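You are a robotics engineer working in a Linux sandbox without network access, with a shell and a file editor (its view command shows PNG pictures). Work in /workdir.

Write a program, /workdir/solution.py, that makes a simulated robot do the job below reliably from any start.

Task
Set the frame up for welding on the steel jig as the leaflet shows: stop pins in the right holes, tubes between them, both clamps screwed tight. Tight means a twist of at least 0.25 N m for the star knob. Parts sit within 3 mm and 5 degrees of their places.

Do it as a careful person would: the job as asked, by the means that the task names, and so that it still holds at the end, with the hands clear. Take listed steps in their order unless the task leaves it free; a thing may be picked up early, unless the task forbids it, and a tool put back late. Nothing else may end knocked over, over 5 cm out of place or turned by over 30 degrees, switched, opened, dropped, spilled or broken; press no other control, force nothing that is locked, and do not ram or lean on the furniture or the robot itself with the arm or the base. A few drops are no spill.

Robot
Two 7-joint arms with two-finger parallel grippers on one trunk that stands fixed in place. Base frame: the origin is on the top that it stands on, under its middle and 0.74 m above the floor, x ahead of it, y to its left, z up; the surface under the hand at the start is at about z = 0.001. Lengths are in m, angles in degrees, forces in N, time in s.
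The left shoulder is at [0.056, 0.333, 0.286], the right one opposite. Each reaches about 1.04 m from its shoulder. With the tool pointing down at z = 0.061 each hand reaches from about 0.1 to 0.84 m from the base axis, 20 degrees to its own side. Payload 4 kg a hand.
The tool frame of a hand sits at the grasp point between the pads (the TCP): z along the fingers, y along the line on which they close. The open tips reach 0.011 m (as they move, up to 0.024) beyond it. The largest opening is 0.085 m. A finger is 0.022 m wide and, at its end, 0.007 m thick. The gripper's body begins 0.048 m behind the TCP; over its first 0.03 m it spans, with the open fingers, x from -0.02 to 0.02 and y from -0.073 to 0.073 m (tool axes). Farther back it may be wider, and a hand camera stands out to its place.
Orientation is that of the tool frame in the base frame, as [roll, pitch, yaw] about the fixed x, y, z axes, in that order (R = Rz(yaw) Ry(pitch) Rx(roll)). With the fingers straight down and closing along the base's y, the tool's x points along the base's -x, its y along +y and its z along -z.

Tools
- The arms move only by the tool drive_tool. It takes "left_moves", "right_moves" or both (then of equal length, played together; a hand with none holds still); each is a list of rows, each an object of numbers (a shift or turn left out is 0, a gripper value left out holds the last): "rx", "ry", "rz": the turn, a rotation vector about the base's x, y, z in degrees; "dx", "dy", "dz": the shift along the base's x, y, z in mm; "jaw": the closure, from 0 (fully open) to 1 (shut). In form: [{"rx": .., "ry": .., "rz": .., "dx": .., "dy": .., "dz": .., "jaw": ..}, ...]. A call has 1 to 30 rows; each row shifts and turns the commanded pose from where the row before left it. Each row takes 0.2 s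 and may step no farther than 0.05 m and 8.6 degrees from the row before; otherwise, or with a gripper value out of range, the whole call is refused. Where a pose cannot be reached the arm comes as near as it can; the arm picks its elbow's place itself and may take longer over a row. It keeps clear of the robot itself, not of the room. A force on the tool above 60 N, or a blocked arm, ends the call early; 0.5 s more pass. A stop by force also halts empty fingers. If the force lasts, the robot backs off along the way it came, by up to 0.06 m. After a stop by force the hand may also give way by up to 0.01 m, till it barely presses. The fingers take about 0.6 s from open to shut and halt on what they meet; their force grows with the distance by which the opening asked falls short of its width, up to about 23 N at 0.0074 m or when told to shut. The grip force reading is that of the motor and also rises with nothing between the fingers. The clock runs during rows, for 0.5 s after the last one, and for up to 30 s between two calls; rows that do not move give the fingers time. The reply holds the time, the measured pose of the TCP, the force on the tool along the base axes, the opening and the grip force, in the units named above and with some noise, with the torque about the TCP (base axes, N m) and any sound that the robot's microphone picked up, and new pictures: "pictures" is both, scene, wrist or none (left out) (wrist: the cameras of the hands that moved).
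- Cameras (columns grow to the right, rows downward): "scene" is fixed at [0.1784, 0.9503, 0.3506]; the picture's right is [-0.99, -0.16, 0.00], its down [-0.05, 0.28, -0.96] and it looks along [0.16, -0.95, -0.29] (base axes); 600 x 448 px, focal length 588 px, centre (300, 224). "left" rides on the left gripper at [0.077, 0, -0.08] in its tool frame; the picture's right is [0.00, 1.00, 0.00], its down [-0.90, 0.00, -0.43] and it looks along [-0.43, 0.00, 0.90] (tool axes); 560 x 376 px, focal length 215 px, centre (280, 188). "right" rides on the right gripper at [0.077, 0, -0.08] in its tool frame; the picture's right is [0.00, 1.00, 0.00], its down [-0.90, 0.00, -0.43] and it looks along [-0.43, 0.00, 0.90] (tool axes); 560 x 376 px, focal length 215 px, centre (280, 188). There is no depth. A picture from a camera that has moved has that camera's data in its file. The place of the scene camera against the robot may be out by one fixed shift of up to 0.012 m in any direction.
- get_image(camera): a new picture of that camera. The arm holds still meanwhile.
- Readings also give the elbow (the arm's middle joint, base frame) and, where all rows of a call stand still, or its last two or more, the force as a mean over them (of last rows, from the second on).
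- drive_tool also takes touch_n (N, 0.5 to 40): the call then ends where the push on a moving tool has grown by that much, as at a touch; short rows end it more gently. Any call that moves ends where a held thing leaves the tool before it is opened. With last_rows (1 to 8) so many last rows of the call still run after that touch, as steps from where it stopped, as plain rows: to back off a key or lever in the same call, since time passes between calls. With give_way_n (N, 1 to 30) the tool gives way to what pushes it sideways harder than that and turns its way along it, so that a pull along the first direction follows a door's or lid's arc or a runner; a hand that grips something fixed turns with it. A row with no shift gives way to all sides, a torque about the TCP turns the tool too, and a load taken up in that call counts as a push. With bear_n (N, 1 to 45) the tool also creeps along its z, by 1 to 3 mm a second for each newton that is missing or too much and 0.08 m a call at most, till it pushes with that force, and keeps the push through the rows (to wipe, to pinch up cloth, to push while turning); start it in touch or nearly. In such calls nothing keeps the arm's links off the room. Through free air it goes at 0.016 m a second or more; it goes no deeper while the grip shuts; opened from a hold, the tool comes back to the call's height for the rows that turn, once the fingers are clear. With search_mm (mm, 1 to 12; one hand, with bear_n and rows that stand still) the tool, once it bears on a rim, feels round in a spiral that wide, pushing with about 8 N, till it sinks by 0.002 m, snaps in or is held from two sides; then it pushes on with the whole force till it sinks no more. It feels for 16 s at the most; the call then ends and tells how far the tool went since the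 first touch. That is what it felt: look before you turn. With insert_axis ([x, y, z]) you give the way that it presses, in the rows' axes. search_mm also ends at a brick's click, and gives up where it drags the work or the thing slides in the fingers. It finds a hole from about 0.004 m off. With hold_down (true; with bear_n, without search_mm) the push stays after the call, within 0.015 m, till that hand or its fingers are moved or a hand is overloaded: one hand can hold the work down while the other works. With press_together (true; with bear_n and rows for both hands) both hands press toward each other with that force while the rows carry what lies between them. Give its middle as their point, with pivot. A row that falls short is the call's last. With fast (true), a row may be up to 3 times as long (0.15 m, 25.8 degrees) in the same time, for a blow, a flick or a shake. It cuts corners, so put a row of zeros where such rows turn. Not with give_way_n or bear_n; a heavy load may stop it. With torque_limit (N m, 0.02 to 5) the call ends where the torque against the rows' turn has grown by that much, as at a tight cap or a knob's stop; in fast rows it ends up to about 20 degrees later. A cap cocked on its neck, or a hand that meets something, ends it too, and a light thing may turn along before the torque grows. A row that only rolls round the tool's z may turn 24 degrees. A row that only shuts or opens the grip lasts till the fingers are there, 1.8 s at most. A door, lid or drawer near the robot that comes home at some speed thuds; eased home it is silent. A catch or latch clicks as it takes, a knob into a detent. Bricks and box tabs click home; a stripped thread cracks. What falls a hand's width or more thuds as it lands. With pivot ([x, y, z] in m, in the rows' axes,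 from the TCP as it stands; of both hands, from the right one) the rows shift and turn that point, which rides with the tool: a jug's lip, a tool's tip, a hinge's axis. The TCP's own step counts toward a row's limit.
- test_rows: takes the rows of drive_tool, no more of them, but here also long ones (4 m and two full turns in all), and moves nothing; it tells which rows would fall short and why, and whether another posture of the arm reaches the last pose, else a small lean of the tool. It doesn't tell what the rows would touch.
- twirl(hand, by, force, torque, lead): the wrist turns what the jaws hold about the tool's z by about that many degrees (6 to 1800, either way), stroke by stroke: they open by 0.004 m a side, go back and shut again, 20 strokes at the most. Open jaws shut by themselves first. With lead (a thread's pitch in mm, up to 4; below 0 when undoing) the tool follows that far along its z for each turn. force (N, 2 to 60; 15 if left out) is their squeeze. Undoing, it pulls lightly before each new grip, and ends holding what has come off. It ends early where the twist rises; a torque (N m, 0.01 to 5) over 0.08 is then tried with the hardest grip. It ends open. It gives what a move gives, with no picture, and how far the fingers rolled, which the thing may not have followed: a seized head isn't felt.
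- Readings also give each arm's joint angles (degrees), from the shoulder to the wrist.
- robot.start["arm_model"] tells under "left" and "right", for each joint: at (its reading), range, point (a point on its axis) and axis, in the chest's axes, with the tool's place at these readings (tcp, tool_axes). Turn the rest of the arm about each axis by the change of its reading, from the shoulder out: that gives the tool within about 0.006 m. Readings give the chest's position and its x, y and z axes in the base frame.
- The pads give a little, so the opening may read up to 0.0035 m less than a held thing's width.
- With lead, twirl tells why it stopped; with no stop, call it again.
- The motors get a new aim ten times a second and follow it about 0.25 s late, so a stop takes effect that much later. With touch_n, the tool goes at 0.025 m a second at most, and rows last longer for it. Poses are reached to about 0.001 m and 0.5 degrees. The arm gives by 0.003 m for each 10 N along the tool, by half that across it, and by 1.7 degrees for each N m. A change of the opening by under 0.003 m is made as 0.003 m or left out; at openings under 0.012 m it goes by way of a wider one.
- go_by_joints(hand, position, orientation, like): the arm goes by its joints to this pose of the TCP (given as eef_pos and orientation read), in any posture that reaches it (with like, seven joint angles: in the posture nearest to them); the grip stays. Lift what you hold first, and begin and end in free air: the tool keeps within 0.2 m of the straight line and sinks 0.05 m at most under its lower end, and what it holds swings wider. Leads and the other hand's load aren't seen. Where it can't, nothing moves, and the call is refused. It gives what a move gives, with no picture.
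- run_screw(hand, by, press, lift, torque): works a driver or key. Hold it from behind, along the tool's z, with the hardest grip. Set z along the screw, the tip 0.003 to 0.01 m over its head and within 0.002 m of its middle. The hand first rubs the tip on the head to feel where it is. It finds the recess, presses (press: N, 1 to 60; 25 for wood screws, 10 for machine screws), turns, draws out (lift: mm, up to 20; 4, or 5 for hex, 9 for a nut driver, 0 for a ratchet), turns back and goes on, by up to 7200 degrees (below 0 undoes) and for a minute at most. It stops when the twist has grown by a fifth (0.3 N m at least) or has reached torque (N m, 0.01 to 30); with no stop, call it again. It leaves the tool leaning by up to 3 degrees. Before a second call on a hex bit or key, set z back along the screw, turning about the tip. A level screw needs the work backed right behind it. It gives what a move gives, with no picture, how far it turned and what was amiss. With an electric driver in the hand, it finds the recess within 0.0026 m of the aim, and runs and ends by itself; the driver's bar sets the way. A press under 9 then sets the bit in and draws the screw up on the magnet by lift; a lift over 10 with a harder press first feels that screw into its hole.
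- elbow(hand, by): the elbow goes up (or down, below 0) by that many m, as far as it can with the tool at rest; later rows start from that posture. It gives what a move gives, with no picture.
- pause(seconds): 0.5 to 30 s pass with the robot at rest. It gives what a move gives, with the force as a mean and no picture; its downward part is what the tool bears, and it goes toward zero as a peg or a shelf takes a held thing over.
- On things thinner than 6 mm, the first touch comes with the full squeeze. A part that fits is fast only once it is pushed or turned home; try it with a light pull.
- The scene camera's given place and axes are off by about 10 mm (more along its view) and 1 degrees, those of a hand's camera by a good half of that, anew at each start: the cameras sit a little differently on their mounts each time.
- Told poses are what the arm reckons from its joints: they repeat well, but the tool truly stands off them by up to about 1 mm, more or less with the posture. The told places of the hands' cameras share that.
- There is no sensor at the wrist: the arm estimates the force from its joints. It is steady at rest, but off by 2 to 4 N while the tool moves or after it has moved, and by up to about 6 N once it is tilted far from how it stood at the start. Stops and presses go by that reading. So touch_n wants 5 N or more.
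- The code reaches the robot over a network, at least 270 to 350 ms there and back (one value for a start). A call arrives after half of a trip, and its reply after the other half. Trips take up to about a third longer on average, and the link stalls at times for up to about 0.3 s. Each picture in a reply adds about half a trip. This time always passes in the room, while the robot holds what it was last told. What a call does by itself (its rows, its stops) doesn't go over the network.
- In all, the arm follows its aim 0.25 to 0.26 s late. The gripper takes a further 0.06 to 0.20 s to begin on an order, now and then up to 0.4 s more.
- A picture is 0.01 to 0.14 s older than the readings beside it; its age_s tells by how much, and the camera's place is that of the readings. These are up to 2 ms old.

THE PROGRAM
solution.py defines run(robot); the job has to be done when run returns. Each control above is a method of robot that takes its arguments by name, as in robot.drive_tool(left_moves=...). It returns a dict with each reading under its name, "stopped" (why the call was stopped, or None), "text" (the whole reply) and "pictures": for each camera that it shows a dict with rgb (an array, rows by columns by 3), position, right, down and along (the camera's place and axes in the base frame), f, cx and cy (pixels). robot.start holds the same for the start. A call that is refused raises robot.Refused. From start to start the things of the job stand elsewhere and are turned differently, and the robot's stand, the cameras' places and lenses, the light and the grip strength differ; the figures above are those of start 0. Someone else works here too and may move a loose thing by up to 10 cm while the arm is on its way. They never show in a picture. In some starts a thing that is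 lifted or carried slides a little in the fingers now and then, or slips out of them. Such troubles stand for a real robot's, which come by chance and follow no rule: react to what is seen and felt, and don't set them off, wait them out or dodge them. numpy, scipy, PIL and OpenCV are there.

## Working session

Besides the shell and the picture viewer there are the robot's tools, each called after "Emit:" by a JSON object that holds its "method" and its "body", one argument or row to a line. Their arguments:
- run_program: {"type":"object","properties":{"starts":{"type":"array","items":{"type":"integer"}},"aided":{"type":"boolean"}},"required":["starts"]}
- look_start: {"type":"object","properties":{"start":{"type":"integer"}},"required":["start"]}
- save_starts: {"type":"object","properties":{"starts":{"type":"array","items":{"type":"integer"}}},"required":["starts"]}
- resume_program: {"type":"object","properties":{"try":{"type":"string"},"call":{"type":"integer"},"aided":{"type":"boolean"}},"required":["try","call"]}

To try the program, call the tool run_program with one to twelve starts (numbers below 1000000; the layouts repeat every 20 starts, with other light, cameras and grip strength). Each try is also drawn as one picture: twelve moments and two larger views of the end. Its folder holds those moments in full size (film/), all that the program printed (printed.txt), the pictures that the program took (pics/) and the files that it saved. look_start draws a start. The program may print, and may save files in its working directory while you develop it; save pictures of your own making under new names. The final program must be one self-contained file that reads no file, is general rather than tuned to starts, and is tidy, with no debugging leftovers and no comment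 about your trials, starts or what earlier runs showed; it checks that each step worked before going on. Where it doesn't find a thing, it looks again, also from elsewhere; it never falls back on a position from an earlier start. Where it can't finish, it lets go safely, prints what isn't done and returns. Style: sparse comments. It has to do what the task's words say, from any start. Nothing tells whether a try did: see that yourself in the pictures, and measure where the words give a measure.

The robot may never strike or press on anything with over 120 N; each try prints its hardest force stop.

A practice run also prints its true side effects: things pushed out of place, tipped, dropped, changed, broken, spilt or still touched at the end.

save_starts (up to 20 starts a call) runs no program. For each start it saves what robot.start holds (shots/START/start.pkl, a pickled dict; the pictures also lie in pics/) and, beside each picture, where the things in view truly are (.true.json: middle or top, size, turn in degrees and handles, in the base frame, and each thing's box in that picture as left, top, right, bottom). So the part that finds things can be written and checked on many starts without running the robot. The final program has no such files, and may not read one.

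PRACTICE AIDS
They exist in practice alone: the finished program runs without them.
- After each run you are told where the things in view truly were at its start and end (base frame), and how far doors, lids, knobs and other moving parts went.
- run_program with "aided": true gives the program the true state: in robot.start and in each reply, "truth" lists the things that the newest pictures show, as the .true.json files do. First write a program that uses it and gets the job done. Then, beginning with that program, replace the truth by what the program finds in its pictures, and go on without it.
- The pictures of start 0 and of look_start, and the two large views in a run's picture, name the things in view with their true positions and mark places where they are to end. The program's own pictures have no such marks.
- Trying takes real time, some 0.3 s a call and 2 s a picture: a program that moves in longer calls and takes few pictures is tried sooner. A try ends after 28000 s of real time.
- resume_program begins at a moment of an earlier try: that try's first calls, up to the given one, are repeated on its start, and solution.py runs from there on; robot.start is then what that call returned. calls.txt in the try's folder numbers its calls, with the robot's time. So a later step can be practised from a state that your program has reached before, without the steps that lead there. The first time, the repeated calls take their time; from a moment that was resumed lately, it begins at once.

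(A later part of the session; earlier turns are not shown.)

Emit:
{"method": "run_program", "body": {
  "starts": [5000,5077,5154,5231,5308,5385,5462,5539,5616,5693,5770,5847],
  "aided": false
}}

```text
start 5000: the program ran to its end; ended at 1415 s after 531 calls; force stops 0; side effects: none; picture: runs/024_start5000/film.png
truly, at the start (base frame, m): stop pin middle [0.288, 0.364, 0.035], turned -90.0 degrees; stop pin middle [0.35, 0.364, 0.035], turned -90.0 degrees; stop pin middle [0.412, 0.364, 0.035], turned -90.0 degrees; stop pin middle [0.474, 0.364, 0.035], turned -90.0 degrees; stop pin middle [0.288, 0.306, 0.035], turned -90.0 degrees; stop pin middle [0.35, 0.306, 0.035], turned -90.0 degrees; stop pin middle [0.412, 0.306, 0.035], turned -90.0 degrees; stop pin middle [0.474, 0.306, 0.035], turned -90.0 degrees; long tube middle [0.296, 0.225, 0.013], turned -173.0 degrees; short tube middle [0.409, -0.3, 0.013], turned 1.0 degrees; long tube middle [0.438, -0.215, 0.013], turned 13.0 degrees; short tube middle [0.427, -0.349, 0.013], turned 3.0 degrees; cross tube middle [0.442, -0.425, 0.013], turned -62.0 degrees; clamp bar middle [0.187, -0.166, 0.008], turned 108.0 degrees; clamp bar middle [0.21, -0.37, 0.008], turned -120.0 degrees; star knob middle [0.518, 0.448, 0.014], turned 143.0 degrees
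truly, at the end (base frame, m): stop pin middle [0.281, 0.104, 0.044], turned -148.0 degrees; stop pin middle [0.331, 0.156, 0.044], turned -123.0 degrees; stop pin middle [0.431, 0.155, 0.044], turned -127.0 degrees; stop pin middle [0.481, 0.105, 0.044], turned -127.0 degrees; stop pin middle [0.281, -0.095, 0.044], turned -109.0 degrees; stop pin middle [0.331, -0.145, 0.044], turned -139.0 degrees; stop pin middle [0.432, -0.145, 0.044], turned -145.0 degrees; stop pin middle [0.481, -0.095, 0.044], turned -135.0 degrees; long tube middle [0.306, 0.006, 0.048], turned -90.0 degrees; short tube middle [0.382, 0.129, 0.048], turned -180.0 degrees; long tube middle [0.455, 0.005, 0.048], turned 90.0 degrees; short tube middle [0.379, -0.118, 0.048], turned 0.0 degrees; cross tube middle [0.381, 0.005, 0.048], turned -90.0 degrees; clamp bar middle [0.381, 0.055, 0.067], turned -180.0 degrees; clamp bar middle [0.381, -0.045, 0.067], turned 0.0 degrees; star knob middle [0.381, -0.045, 0.088], turned 39.0 degrees

start 5077: the program ran to its end; ended at 1421 s after 562 calls; force stops 0; side effects: none; picture: runs/024_start5077/film.png
truly, at the start (base frame, m): stop pin middle [0.288, 0.314, 0.035], turned -90.0 degrees; stop pin middle [0.35, 0.314, 0.035], turned -90.0 degrees; stop pin middle [0.412, 0.314, 0.035], turned -90.0 degrees; stop pin middle [0.474, 0.314, 0.035], turned -90.0 degrees; stop pin middle [0.288, 0.256, 0.035], turned -90.0 degrees; stop pin middle [0.35, 0.256, 0.035], turned -90.0 degrees; stop pin middle [0.412, 0.256, 0.035], turned -90.0 degrees; stop pin middle [0.474, 0.256, 0.035], turned -90.0 degrees; long tube middle [0.416, 0.2, 0.013], turned 179.0 degrees; short tube middle [0.452, -0.348, 0.013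], turned -4.0 degrees; long tube middle [0.359, -0.28, 0.013], turned -5.0 degrees; short tube middle [0.425, -0.407, 0.013], turned -178.0 degrees; cross tube middle [0.451, -0.451, 0.013], turned -90.0 degrees; clamp bar middle [0.144, -0.13, 0.008], turned -133.0 degrees; clamp bar middle [0.53, -0.504, 0.008], turned 172.0 degrees; star knob middle [0.225, 0.4, 0.014], turned -164.0 degrees
truly, at the end (base frame, m): stop pin middle [0.281, 0.055, 0.044], turned -102.0 degrees; stop pin middle [0.331, 0.105, 0.044], turned -128.0 degrees; stop pin middle [0.431, 0.105, 0.044], turned -124.0 degrees; stop pin middle [0.481, 0.055, 0.044], turned -116.0 degrees; stop pin middle [0.281, -0.145, 0.044], turned -139.0 degrees; stop pin middle [0.331, -0.195, 0.044], turned -131.0 degrees; stop pin middle [0.431, -0.195, 0.044], turned -143.0 degrees; stop pin middle [0.481, -0.145, 0.044], turned -122.0 degrees; long tube middle [0.456, -0.045, 0.048], turned 90.0 degrees; short tube middle [0.382, 0.079, 0.048], turned -180.0 degrees; long tube middle [0.306, -0.045, 0.047], turned -90.0 degrees; short tube middle [0.381, -0.169, 0.048], turned 0.0 degrees; cross tube middle [0.38, -0.045, 0.048], turned -90.0 degrees; clamp bar middle [0.381, 0.005, 0.067], turned 180.0 degrees; clamp bar middle [0.381, -0.095, 0.067], turned 180.0 degrees; star knob middle [0.381, -0.095, 0.088], turned 74.0 degrees

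start 5154: the program ran to its end; ended at 2768 s after 1133 calls; force stops 0; side effects: wd scrap was pushed out of place; picture: runs/024_start5154/film.png
truly, at the start (base frame, m): stop pin middle [0.288, 0.464, 0.035], turned -90.0 degrees; stop pin middle [0.35, 0.464, 0.035], turned -90.0 degrees; stop pin middle [0.412, 0.464, 0.035], turned -90.0 degrees; stop pin middle [0.474, 0.464, 0.035], turned -90.0 degrees; stop pin middle [0.288, 0.406, 0.035], turned -90.0 degrees; stop pin middle [0.35, 0.406, 0.035], turned -90.0 degrees; stop pin middle [0.412, 0.406, 0.035], turned -90.0 degrees; stop pin middle [0.474, 0.406, 0.035], turned -90.0 degrees; long tube middle [0.351, 0.343, 0.013], turned 177.0 degrees; short tube middle [0.444, -0.189, 0.013], turned 4.0 degrees; long tube middle [0.394, -0.118, 0.013], turned -2.0 degrees; short tube middle [0.423, -0.257, 0.013], turned -2.0 degrees; cross tube middle [0.442, -0.352, 0.013], turned -95.0 degrees; clamp bar middle [0.106, -0.185, 0.008], turned 19.0 degrees; clamp bar middle [0.273, -0.263, 0.008], turned -68.0 degrees; star knob middle [0.616, 0.442, 0.014], turned 169.0 degrees
truly, at the end (base frame, m): stop pin middle [0.281, 0.206, 0.044], turned -142.0 degrees; stop pin middle [0.331, 0.255, 0.044], turned -132.0 degrees; stop pin middle [0.431, 0.255, 0.044], turned -118.0 degrees; stop pin middle [0.481, 0.205, 0.044], turned -136.0 degrees; stop pin middle [0.281, 0.005, 0.044], turned -159.0 degrees; stop pin middle [0.331, -0.045, 0.044], turned -158.0 degrees; stop pin middle [0.431, -0.045, 0.044], turned -146.0 degrees; stop pin middle [0.481, 0.005, 0.044], turned -144.0 degrees; long tube middle [0.306, 0.105, 0.048], turned -90.0 degrees; short tube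 middle [0.381, 0.229, 0.048], turned 180.0 degrees; long tube middle [0.456, 0.105, 0.048], turned 90.0 degrees; short tube middle [0.381, -0.018, 0.048], turned 0.0 degrees; cross tube middle [0.381, 0.105, 0.048], turned -90.0 degrees; clamp bar middle [0.106, -0.185, 0.008], turned 19.0 degrees; clamp bar middle [0.381, 0.155, 0.068], turned 0.0 degrees; star knob middle [0.616, 0.442, 0.014], turned 169.0 degrees
Stopped: too many tries at the clamp bar at x = 0 mm, y = -50 mm on the jig
Not done: clamp bar at x = 0 mm, y = -50 mm on the jig
Not done: star knob at x = 0 mm, y = 50 mm on the jig
Not done: star knob at x = 0 mm, y = -50 mm on the jig

start 5231: the program ran to its end; ended at 1293 s after 509 calls; force stops 0; side effects: none; picture: runs/024_start5231/film.png
truly, at the start (base frame, m): stop pin middle [0.288, 0.414, 0.035], turned -90.0 degrees; stop pin middle [0.35, 0.414, 0.035], turned -90.0 degrees; stop pin middle [0.412, 0.414, 0.035], turned -90.0 degrees; stop pin middle [0.474, 0.414, 0.035], turned -90.0 degrees; stop pin middle [0.288, 0.356, 0.035], turned -90.0 degrees; stop pin middle [0.35, 0.356, 0.035], turned -90.0 degrees; stop pin middle [0.412, 0.356, 0.035], turned -90.0 degrees; stop pin middle [0.474, 0.356, 0.035], turned -90.0 degrees; long tube middle [0.315, 0.279, 0.013], turned 177.0 degrees; short tube middle [0.452, -0.244, 0.013], turned -2.0 degrees; long tube middle [0.342, -0.19, 0.013], turned -3.0 degrees; short tube middle [0.478, -0.318, 0.013], turned -14.0 degrees; cross tube middle [0.527, -0.389, 0.013], turned 85.0 degrees; clamp bar middle [0.186, -0.008, 0.008], turned 74.0 degrees; clamp bar middle [0.275, -0.34, 0.008], turned -97.0 degrees; star knob middle [0.625, 0.305, 0.014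], turned 140.0 degrees
truly, at the end (base frame, m): stop pin middle [0.281, 0.155, 0.044], turned -153.0 degrees; stop pin middle [0.331, 0.206, 0.044], turned -133.0 degrees; stop pin middle [0.431, 0.206, 0.044], turned -115.0 degrees; stop pin middle [0.481, 0.155, 0.044], turned -119.0 degrees; stop pin middle [0.281, -0.045, 0.044], turned -136.0 degrees; stop pin middle [0.331, -0.095, 0.044], turned -156.0 degrees; stop pin middle [0.431, -0.095, 0.044], turned -141.0 degrees; stop pin middle [0.481, -0.045, 0.044], turned -138.0 degrees; long tube middle [0.456, 0.055, 0.047], turned 90.0 degrees; short tube middle [0.381, 0.179, 0.048], turned 180.0 degrees; long tube middle [0.306, 0.054, 0.048], turned -90.0 degrees; short tube middle [0.381, -0.068, 0.048], turned 1.0 degrees; cross tube middle [0.381, 0.054, 0.048], turned 91.0 degrees; clamp bar middle [0.381, 0.105, 0.067], turned 0.0 degrees; clamp bar middle [0.381, 0.005, 0.067], turned 0.0 degrees; star knob middle [0.381, 0.005, 0.088], turned 79.0 degrees

start 5308: the program ran to its end; ended at 1289 s after 510 calls; force stops 0; side effects: none; picture: runs/024_start5308/film.png
truly, at the start (base frame, m): stop pin middle [0.288, 0.364, 0.035], turned -90.0 degrees; stop pin middle [0.35, 0.364, 0.035], turned -90.0 degrees; stop pin middle [0.412, 0.364, 0.035], turned -90.0 degrees; stop pin middle [0.474, 0.364, 0.035], turned -90.0 degrees; stop pin middle [0.288, 0.306, 0.035], turned -90.0 degrees; stop pin middle [0.35, 0.306, 0.035], turned -90.0 degrees; stop pin middle [0.412, 0.306, 0.035], turned -90.0 degrees; stop pin middle [0.474, 0.306, 0.035], turned -90.0 degrees; long tube middle [0.337, 0.231, 0.013], turned -179.0 degrees; short tube middle [0.46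, -0.289, 0.013], turned -4.0 degrees; long tube middle [0.301, -0.208, 0.013], turned 168.0 degrees; short tube middle [0.448, -0.348, 0.013], turned 4.0 degrees; cross tube middle [0.445, -0.44, 0.013], turned -98.0 degrees; clamp bar middle [0.217, -0.458, 0.008], turned 1.0 degrees; clamp bar middle [0.062, -0.165, 0.008], turned -92.0 degrees; star knob middle [0.549, 0.321, 0.014], turned 79.0 degrees
truly, at the end (base frame, m): stop pin middle [0.281, 0.105, 0.044], turned -147.0 degrees; stop pin middle [0.331, 0.155, 0.044], turned -130.0 degrees; stop pin middle [0.431, 0.155, 0.044], turned -115.0 degrees; stop pin middle [0.482, 0.105, 0.044], turned -124.0 degrees; stop pin middle [0.281, -0.095, 0.044], turned -115.0 degrees; stop pin middle [0.331, -0.145, 0.044], turned -137.0 degrees; stop pin middle [0.431, -0.145, 0.044], turned -145.0 degrees; stop pin middle [0.481, -0.095, 0.044], turned -134.0 degrees; long tube middle [0.456, 0.004, 0.047], turned 90.0 degrees; short tube middle [0.382, 0.129, 0.048], turned 180.0 degrees; long tube middle [0.306, 0.005, 0.048], turned -90.0 degrees; short tube middle [0.38, -0.119, 0.048], turned 0.0 degrees; cross tube middle [0.381, 0.006, 0.048], turned -91.0 degrees; clamp bar middle [0.381, -0.044, 0.067], turned 0.0 degrees; clamp bar middle [0.382, 0.056, 0.067], turned 0.0 degrees; star knob middle [0.381, 0.055, 0.088], turned -35.0 degrees

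start 5385: the program ran to its end; ended at 1318 s after 506 calls; force stops 0; side effects: none; picture: runs/024_start5385/film.png
truly, at the start (base frame, m): stop pin middle [0.288, 0.464, 0.035], turned -90.0 degrees; stop pin middle [0.35, 0.464, 0.035], turned -90.0 degrees; stop pin middle [0.412, 0.464, 0.035], turned -90.0 degrees; stop pin middle [0.474, 0.464, 0.035], turned -90.0 degrees; stop pin middle [0.288, 0.406, 0.035], turned -90.0 degrees; stop pin middle [0.35, 0.406, 0.035], turned -90.0 degrees; stop pin middle [0.412, 0.406, 0.035], turned -90.0 degrees; stop pin middle [0.474, 0.406, 0.035], turned -90.0 degrees; long tube middle [0.34, 0.324, 0.013], turned -178.0 degrees; short tube middle [0.355, -0.199, 0.013], turned -3.0 degrees; long tube middle [0.351, -0.133, 0.013], turned -3.0 degrees; short tube middle [0.415, -0.257, 0.013], turned -2.0 degrees; cross tube middle [0.451, -0.301, 0.013], turned -90.0 degrees; clamp bar middle [0.374, -0.359, 0.008], turned -4.0 degrees; clamp bar middle [0.132, -0.166, 0.008], turned 67.0 degrees; star knob middle [0.215, 0.234, 0.014], turned 23.0 degrees
truly, at the end (base frame, m): stop pin middle [0.281, 0.205, 0.044], turned -160.0 degrees; stop pin middle [0.331, 0.255, 0.044], turned -129.0 degrees; stop pin middle [0.431, 0.255, 0.044], turned -127.0 degrees; stop pin middle [0.481, 0.206, 0.044], turned -134.0 degrees; stop pin middle [0.281, 0.005, 0.044], turned -158.0 degrees; stop pin middle [0.331, -0.045, 0.044], turned -154.0 degrees; stop pin middle [0.431, -0.045, 0.044], turned -151.0 degrees; stop pin middle [0.481, 0.005, 0.044], turned -135.0 degrees; long tube middle [0.456, 0.106, 0.047], turned 90.0 degrees; short tube middle [0.38, 0.229, 0.048], turned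 -180.0 degrees; long tube middle [0.306, 0.105, 0.048], turned -90.0 degrees; short tube middle [0.381, -0.018, 0.048], turned 0.0 degrees; cross tube middle [0.381, 0.105, 0.048], turned -89.0 degrees; clamp bar middle [0.381, 0.056, 0.067], turned 0.0 degrees; clamp bar middle [0.382, 0.156, 0.067], turned 0.0 degrees; star knob middle [0.381, 0.155, 0.088], turned -36.0 degrees

start 5462: the program ran to its end; ended at 1253 s after 535 calls; force stops 0; side effects: none; picture: runs/024_start5462/film.png
truly, at the start (base frame, m): stop pin middle [0.288, 0.264, 0.035], turned -90.0 degrees; stop pin middle [0.35, 0.264, 0.035], turned -90.0 degrees; stop pin middle [0.412, 0.264, 0.035], turned -90.0 degrees; stop pin middle [0.474, 0.264, 0.035], turned -90.0 degrees; stop pin middle [0.288, 0.206, 0.035], turned -90.0 degrees; stop pin middle [0.35, 0.206, 0.035], turned -90.0 degrees; stop pin middle [0.412, 0.206, 0.035], turned -90.0 degrees; stop pin middle [0.474, 0.206, 0.035], turned -90.0 degrees; long tube middle [0.385, 0.141, 0.013], turned -177.0 degrees; short tube middle [0.506, -0.383, 0.013], turned 1.0 degrees; long tube middle [0.369, -0.316, 0.013], turned 0.0 degrees; short tube middle [0.434, -0.443, 0.013], turned 8.0 degrees; cross tube middle [0.534, -0.518, 0.013], turned -91.0 degrees; clamp bar middle [0.274, -0.469, 0.008], turned 74.0 degrees; clamp bar middle [0.204, -0.429, 0.008], turned 89.0 degrees; star knob middle [0.563, 0.233, 0.014], turned -41.0 degrees
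truly, at the end (base frame, m): stop pin middle [0.281, 0.005, 0.044], turned -138.0 degrees; stop pin middle [0.331, 0.056, 0.044], turned -124.0 degrees; stop pin middle [0.431, 0.056, 0.044], turned -114.0 degrees; stop pin middle [0.481, 0.005, 0.044], turned -114.0 degrees; stop pin middle [0.281, -0.195, 0.044], turned -130.0 degrees; stop pin middle [0.331, -0.245, 0.044], turned -129.0 degrees; stop pin middle [0.431, -0.245, 0.044], turned -130.0 degrees; stop pin middle [0.481, -0.195, 0.044], turned -131.0 degrees; long tube middle [0.307, -0.094, 0.047], turned -90.0 degrees; short tube middle [0.381, 0.03, 0.048], turned -180.0 degrees; long tube middle [0.456, -0.096, 0.048], turned 90.0 degrees; short tube middle [0.38, -0.22, 0.048], turned 0.0 degrees; cross tube middle [0.381, -0.096, 0.048], turned -91.0 degrees; clamp bar middle [0.382, -0.145, 0.067], turned -179.0 degrees; clamp bar middle [0.381, -0.045, 0.067], turned 180.0 degrees; star knob middle [0.381, -0.145, 0.088], turned 81.0 degrees

start 5539: the program ran to its end; ended at 1240 s after 508 calls; force stops 0; side effects: none; picture: runs/024_start5539/film.png
truly, at the start (base frame, m): stop pin middle [0.288, 0.364, 0.035], turned -90.0 degrees; stop pin middle [0.35, 0.364, 0.035], turned -90.0 degrees; stop pin middle [0.412, 0.364, 0.035], turned -90.0 degrees; stop pin middle [0.474, 0.364, 0.035], turned -90.0 degrees; stop pin middle [0.288, 0.306, 0.035], turned -90.0 degrees; stop pin middle [0.35, 0.306, 0.035], turned -90.0 degrees; stop pin middle [0.412, 0.306, 0.035], turned -90.0 degrees; stop pin middle [0.474, 0.306, 0.035], turned -90.0 degrees; long tube middle [0.356, 0.238, 0.013], turned 176.0 degrees; short tube middle [0.41, -0.294, 0.013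], turned 5.0 degrees; long tube middle [0.375, -0.223, 0.013], turned -8.0 degrees; short tube middle [0.423, -0.357, 0.013], turned 1.0 degrees; cross tube middle [0.438, -0.422, 0.013], turned -97.0 degrees; clamp bar middle [0.208, -0.377, 0.008], turned -104.0 degrees; star knob middle [0.148, 0.193, 0.014], turned -31.0 degrees; star knob middle [0.156, 0.303, 0.014], turned 88.0 degrees
truly, at the end (base frame, m): stop pin middle [0.281, 0.105, 0.044], turned -141.0 degrees; stop pin middle [0.331, 0.155, 0.044], turned -129.0 degrees; stop pin middle [0.431, 0.155, 0.044], turned -117.0 degrees; stop pin middle [0.481, 0.105, 0.044], turned -126.0 degrees; stop pin middle [0.281, -0.095, 0.044], turned -102.0 degrees; stop pin middle [0.331, -0.145, 0.044], turned -150.0 degrees; stop pin middle [0.431, -0.145, 0.044], turned -143.0 degrees; stop pin middle [0.481, -0.095, 0.044], turned -133.0 degrees; long tube middle [0.307, 0.005, 0.048], turned -90.0 degrees; short tube middle [0.381, 0.129, 0.048], turned 180.0 degrees; long tube middle [0.455, 0.006, 0.048], turned 90.0 degrees; short tube middle [0.38, -0.119, 0.048], turned 0.0 degrees; cross tube middle [0.381, 0.006, 0.048], turned -90.0 degrees; clamp bar middle [0.381, 0.054, 0.067], turned 180.0 degrees; clamp bar middle [0.381, -0.046, 0.067], turned 0.0 degrees; star knob middle [0.381, 0.055, 0.088], turned -94.0 degrees

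start 5616: the program ran to its end; ended at 1276 s after 510 calls; force stops 0; side effects: none; picture: runs/024_start5616/film.png
truly, at the start (base frame, m): stop pin middle [0.238, 0.214, 0.035], turned -90.0 degrees; stop pin middle [0.3, 0.214, 0.035], turned -90.0 degrees; stop pin middle [0.362, 0.214, 0.035], turned -90.0 degrees; stop pin middle [0.424, 0.214, 0.035], turned -90.0 degrees; stop pin middle [0.238, 0.156, 0.035], turned -90.0 degrees; stop pin middle [0.3, 0.156, 0.035], turned -90.0 degrees; stop pin middle [0.362, 0.156, 0.035], turned -90.0 degrees; stop pin middle [0.424, 0.156, 0.035], turned -90.0 degrees; long tube middle [0.321, 0.077, 0.013], turned -167.0 degrees; short tube middle [0.39, -0.44, 0.013], turned 4.0 degrees; long tube middle [0.343, -0.386, 0.013], turned 1.0 degrees; short tube middle [0.382, -0.501, 0.013], turned -1.0 degrees; cross tube middle [0.275, -0.567, 0.013], turned -88.0 degrees; clamp bar middle [-0.007, -0.483, 0.008], turned -41.0 degrees; clamp bar middle [0.168, -0.494, 0.008], turned -86.0 degrees; star knob middle [0.394, 0.314, 0.014], turned 5.0 degrees
truly, at the end (base frame, m): stop pin middle [0.231, -0.044, 0.044], turned -100.0 degrees; stop pin middle [0.281, 0.005, 0.044], turned -101.0 degrees; stop pin middle [0.381, 0.006, 0.044], turned -108.0 degrees; stop pin middle [0.431, -0.045, 0.044], turned -113.0 degrees; stop pin middle [0.231, -0.245, 0.044], turned -119.0 degrees; stop pin middle [0.282, -0.295, 0.044], turned -124.0 degrees; stop pin middle [0.381, -0.295, 0.044], turned -142.0 degrees; stop pin middle [0.432, -0.245, 0.044], turned -123.0 degrees; long tube middle [0.406, -0.145, 0.047], turned 90.0 degrees; short tube middle [0.332, -0.021, 0.048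], turned -180.0 degrees; long tube middle [0.257, -0.145, 0.048], turned -90.0 degrees; short tube middle [0.331, -0.268, 0.048], turned 0.0 degrees; cross tube middle [0.332, -0.145, 0.048], turned -90.0 degrees; clamp bar middle [0.332, -0.195, 0.067], turned 0.0 degrees; clamp bar middle [0.331, -0.095, 0.067], turned 0.0 degrees; star knob middle [0.331, -0.195, 0.088], turned -97.0 degrees

start 5693: the program ran to its end; ended at 1231 s after 489 calls; force stops 0; side effects: none; picture: runs/024_start5693/film.png
truly, at the start (base frame, m): stop pin middle [0.288, 0.364, 0.035], turned -90.0 degrees; stop pin middle [0.35, 0.364, 0.035], turned -90.0 degrees; stop pin middle [0.412, 0.364, 0.035], turned -90.0 degrees; stop pin middle [0.474, 0.364, 0.035], turned -90.0 degrees; stop pin middle [0.288, 0.306, 0.035], turned -90.0 degrees; stop pin middle [0.35, 0.306, 0.035], turned -90.0 degrees; stop pin middle [0.412, 0.306, 0.035], turned -90.0 degrees; stop pin middle [0.474, 0.306, 0.035], turned -90.0 degrees; long tube middle [0.366, 0.236, 0.013], turned -174.0 degrees; short tube middle [0.486, -0.299, 0.013], turned 3.0 degrees; long tube middle [0.459, -0.236, 0.013], turned -1.0 degrees; short tube middle [0.436, -0.363, 0.013], turned 0.0 degrees; cross tube middle [0.421, -0.428, 0.013], turned -104.0 degrees; clamp bar middle [0.068, -0.178, 0.008], turned -119.0 degrees; clamp bar middle [0.25, -0.383, 0.008], turned -37.0 degrees; star knob middle [0.172, 0.206, 0.014], turned 149.0 degrees
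truly, at the end (base frame, m): stop pin middle [0.28, 0.105, 0.044], turned -148.0 degrees; stop pin middle [0.331, 0.155, 0.044], turned -123.0 degrees; stop pin middle [0.431, 0.156, 0.044], turned -121.0 degrees; stop pin middle [0.481, 0.105, 0.044], turned -123.0 degrees; stop pin middle [0.431, -0.145, 0.044], turned -143.0 degrees; stop pin middle [0.481, -0.095, 0.044], turned -128.0 degrees; long tube middle [0.306, 0.005, 0.048], turned -90.0 degrees; short tube middle [0.381, 0.129, 0.048], turned 180.0 degrees; long tube middle [0.456, 0.005, 0.048], turned 90.0 degrees; short tube middle [0.38, -0.119, 0.048], turned 0.0 degrees; cross tube middle [0.382, 0.006, 0.048], turned -90.0 degrees; clamp bar middle [0.38, 0.055, 0.067], turned -180.0 degrees; clamp bar middle [0.38, -0.044, 0.067], turned 0.0 degrees; star knob middle [0.381, 0.055, 0.088], turned 88.0 degrees; star knob middle [0.381, -0.045, 0.088], turned -28.0 degrees; guard nut middle [0.251, 0.685, 0.01], turned -90.0 degrees

start 5770: the program ran to its end; ended at 1216 s after 474 calls; force stops 0; side effects: none; picture: runs/024_start5770/film.png
truly, at the start (base frame, m): stop pin middle [0.3, 0.214, 0.035], turned -90.0 degrees; stop pin middle [0.362, 0.214, 0.035], turned -90.0 degrees; stop pin middle [0.424, 0.214, 0.035], turned -90.0 degrees; stop pin middle [0.3, 0.156, 0.035], turned -90.0 degrees; stop pin middle [0.362, 0.156, 0.035], turned -90.0 degrees; stop pin middle [0.424, 0.156, 0.035], turned -90.0 degrees; long tube middle [0.288, 0.1, 0.013], turned 177.0 degrees; short tube middle [0.43, -0.435, 0.013], turned -11.0 degrees; long tube middle [0.276, -0.368, 0.013], turned -2.0 degrees; short tube middle [0.411, -0.497, 0.013], turned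 4.0 degrees; cross tube middle [0.403, -0.579, 0.013], turned -107.0 degrees; clamp bar middle [0.228, -0.496, 0.008], turned 69.0 degrees; clamp bar middle [0.051, -0.492, 0.008], turned 123.0 degrees; star knob middle [0.471, 0.277, 0.014], turned 22.0 degrees; star knob middle [0.593, 0.159, 0.014], turned -4.0 degrees; frame leaflet middle [0.592, -0.129, 0.133], turned -89.0 degrees
truly, at the end (base frame, m): stop pin middle [0.231, -0.045, 0.044], turned -105.0 degrees; stop pin middle [0.281, 0.005, 0.044], turned -99.0 degrees; stop pin middle [0.381, 0.006, 0.044], turned -103.0 degrees; stop pin middle [0.432, -0.045, 0.044], turned -123.0 degrees; stop pin middle [0.231, -0.245, 0.044], turned -117.0 degrees; stop pin middle [0.281, -0.295, 0.044], turned -130.0 degrees; stop pin middle [0.381, -0.295, 0.044], turned -135.0 degrees; stop pin middle [0.431, -0.245, 0.044], turned -127.0 degrees; long tube middle [0.257, -0.144, 0.047], turned -90.0 degrees; short tube middle [0.332, -0.021, 0.048], turned -180.0 degrees; long tube middle [0.406, -0.145, 0.048], turned 90.0 degrees; short tube middle [0.331, -0.268, 0.048], turned 0.0 degrees; cross tube middle [0.331, -0.145, 0.048], turned -91.0 degrees; clamp bar middle [0.332, -0.095, 0.067], turned -180.0 degrees; clamp bar middle [0.332, -0.195, 0.067], turned -180.0 degrees; star knob middle [0.331, -0.195, 0.088], turned -101.0 degrees

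start 5847: the program ran to its end; ended at 1500 s after 607 calls; force stops 0; side effects: none; picture: runs/024_start5847/film.png
truly, at the start (base frame, m): stop pin middle [0.288, 0.264, 0.035], turned -90.0 degrees; stop pin middle [0.35, 0.264, 0.035], turned -90.0 degrees; stop pin middle [0.412, 0.264, 0.035], turned -90.0 degrees; stop pin middle [0.474, 0.264, 0.035], turned -90.0 degrees; stop pin middle [0.288, 0.206, 0.035], turned -90.0 degrees; stop pin middle [0.35, 0.206, 0.035], turned -90.0 degrees; stop pin middle [0.412, 0.206, 0.035], turned -90.0 degrees; stop pin middle [0.474, 0.206, 0.035], turned -90.0 degrees; long tube middle [0.4, 0.146, 0.013], turned 177.0 degrees; short tube middle [0.427, -0.388, 0.013], turned -6.0 degrees; long tube middle [0.335, -0.316, 0.013], turned 1.0 degrees; short tube middle [0.44, -0.456, 0.013], turned 3.0 degrees; cross tube middle [0.566, -0.521, 0.013], turned -84.0 degrees; clamp bar middle [0.224, -0.057, 0.008], turned 93.0 degrees; clamp bar middle [0.092, -0.47, 0.008], turned 159.0 degrees; star knob middle [0.202, 0.258, 0.014], turned -9.0 degrees
truly, at the end (base frame, m): stop pin middle [0.281, 0.004, 0.044], turned -124.0 degrees; stop pin middle [0.331, 0.055, 0.044], turned -129.0 degrees; stop pin middle [0.431, 0.055, 0.044], turned -117.0 degrees; stop pin middle [0.481, 0.005, 0.044], turned -116.0 degrees; stop pin middle [0.281, -0.196, 0.044], turned -123.0 degrees; stop pin middle [0.331, -0.245, 0.044], turned -140.0 degrees; stop pin middle [0.431, -0.245, 0.044], turned -136.0 degrees; stop pin middle [0.481, -0.195, 0.044], turned -120.0 degrees; long tube middle [0.456, -0.095, 0.048], turned 90.0 degrees; short tube middle [0.381, 0.03, 0.048], turned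 180.0 degrees; long tube middle [0.307, -0.095, 0.048], turned -90.0 degrees; short tube middle [0.381, -0.218, 0.048], turned 0.0 degrees; cross tube middle [0.381, -0.095, 0.048], turned -90.0 degrees; clamp bar middle [0.38, -0.146, 0.067], turned 0.0 degrees; clamp bar middle [0.381, -0.045, 0.067], turned -180.0 degrees; star knob middle [0.381, -0.045, 0.088], turned -109.0 degrees
```

```bash
cd /workdir && ls runs | tail -30 && ls runs/024_start5154 runs/024_start5154/pics | head -80
```

```text
022_start444
022_start545
022_start646
022_start747
022_start848
022_start949
023_start1252
023_start1353
023_start1454
023_start1555
023_start1656
023_start1757
023_start1858
023_start1959
023_start2061
023_start2168
023_start2269
023_start2366
024_start5000
024_start5077
024_start5154
024_start5231
024_start5308
024_start5385
024_start5462
024_start5539
024_start5616
024_start5693
024_start5770
024_start5847
runs/024_start5154:
calls.txt
film
film.png
pics
printed.txt
solution.py

runs/024_start5154/pics:
000_left.json
000_left.png
000_right.json
000_right.png
000_scene.json
000_scene.png
010_right.json
010_right.png
013_right.json
013_right.png
017_right.json
017_right.png
023_right.json
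023_right.png
026_right.json
026_right.png
030_right.json
030_right.png
040_left.json
040_left.png
044_left.json
044_left.png
049_left.json
049_left.png
053_left.json
053_left.png
056_left.json
056_left.png
060_left.json
060_left.png
070_right.json
070_right.png
081_left.json
081_left.png
093_right.json
093_right.png
097_right.json
097_right.png
1002_left.json
1002_left.png
1005_left.json
1005_left.png
1008_left.json
1008_left.png
1011_left.json
1011_left.png
1014_left.json
1014_left.png
1017_left.json
1017_left.png
1021_left.json
1021_left.png
1032_left.json
1032_left.png
1042_left.json
1042_left.png
1051_left.json
1051_left.png
1054_left.json
1054_left.png
1057_left.json
1057_left.png
105_left.json
105_left.png
1060_left.json
1060_left.png
1064_left.json
1064_left.png
1067_left.json
1067_left.png
1070_left.json
```

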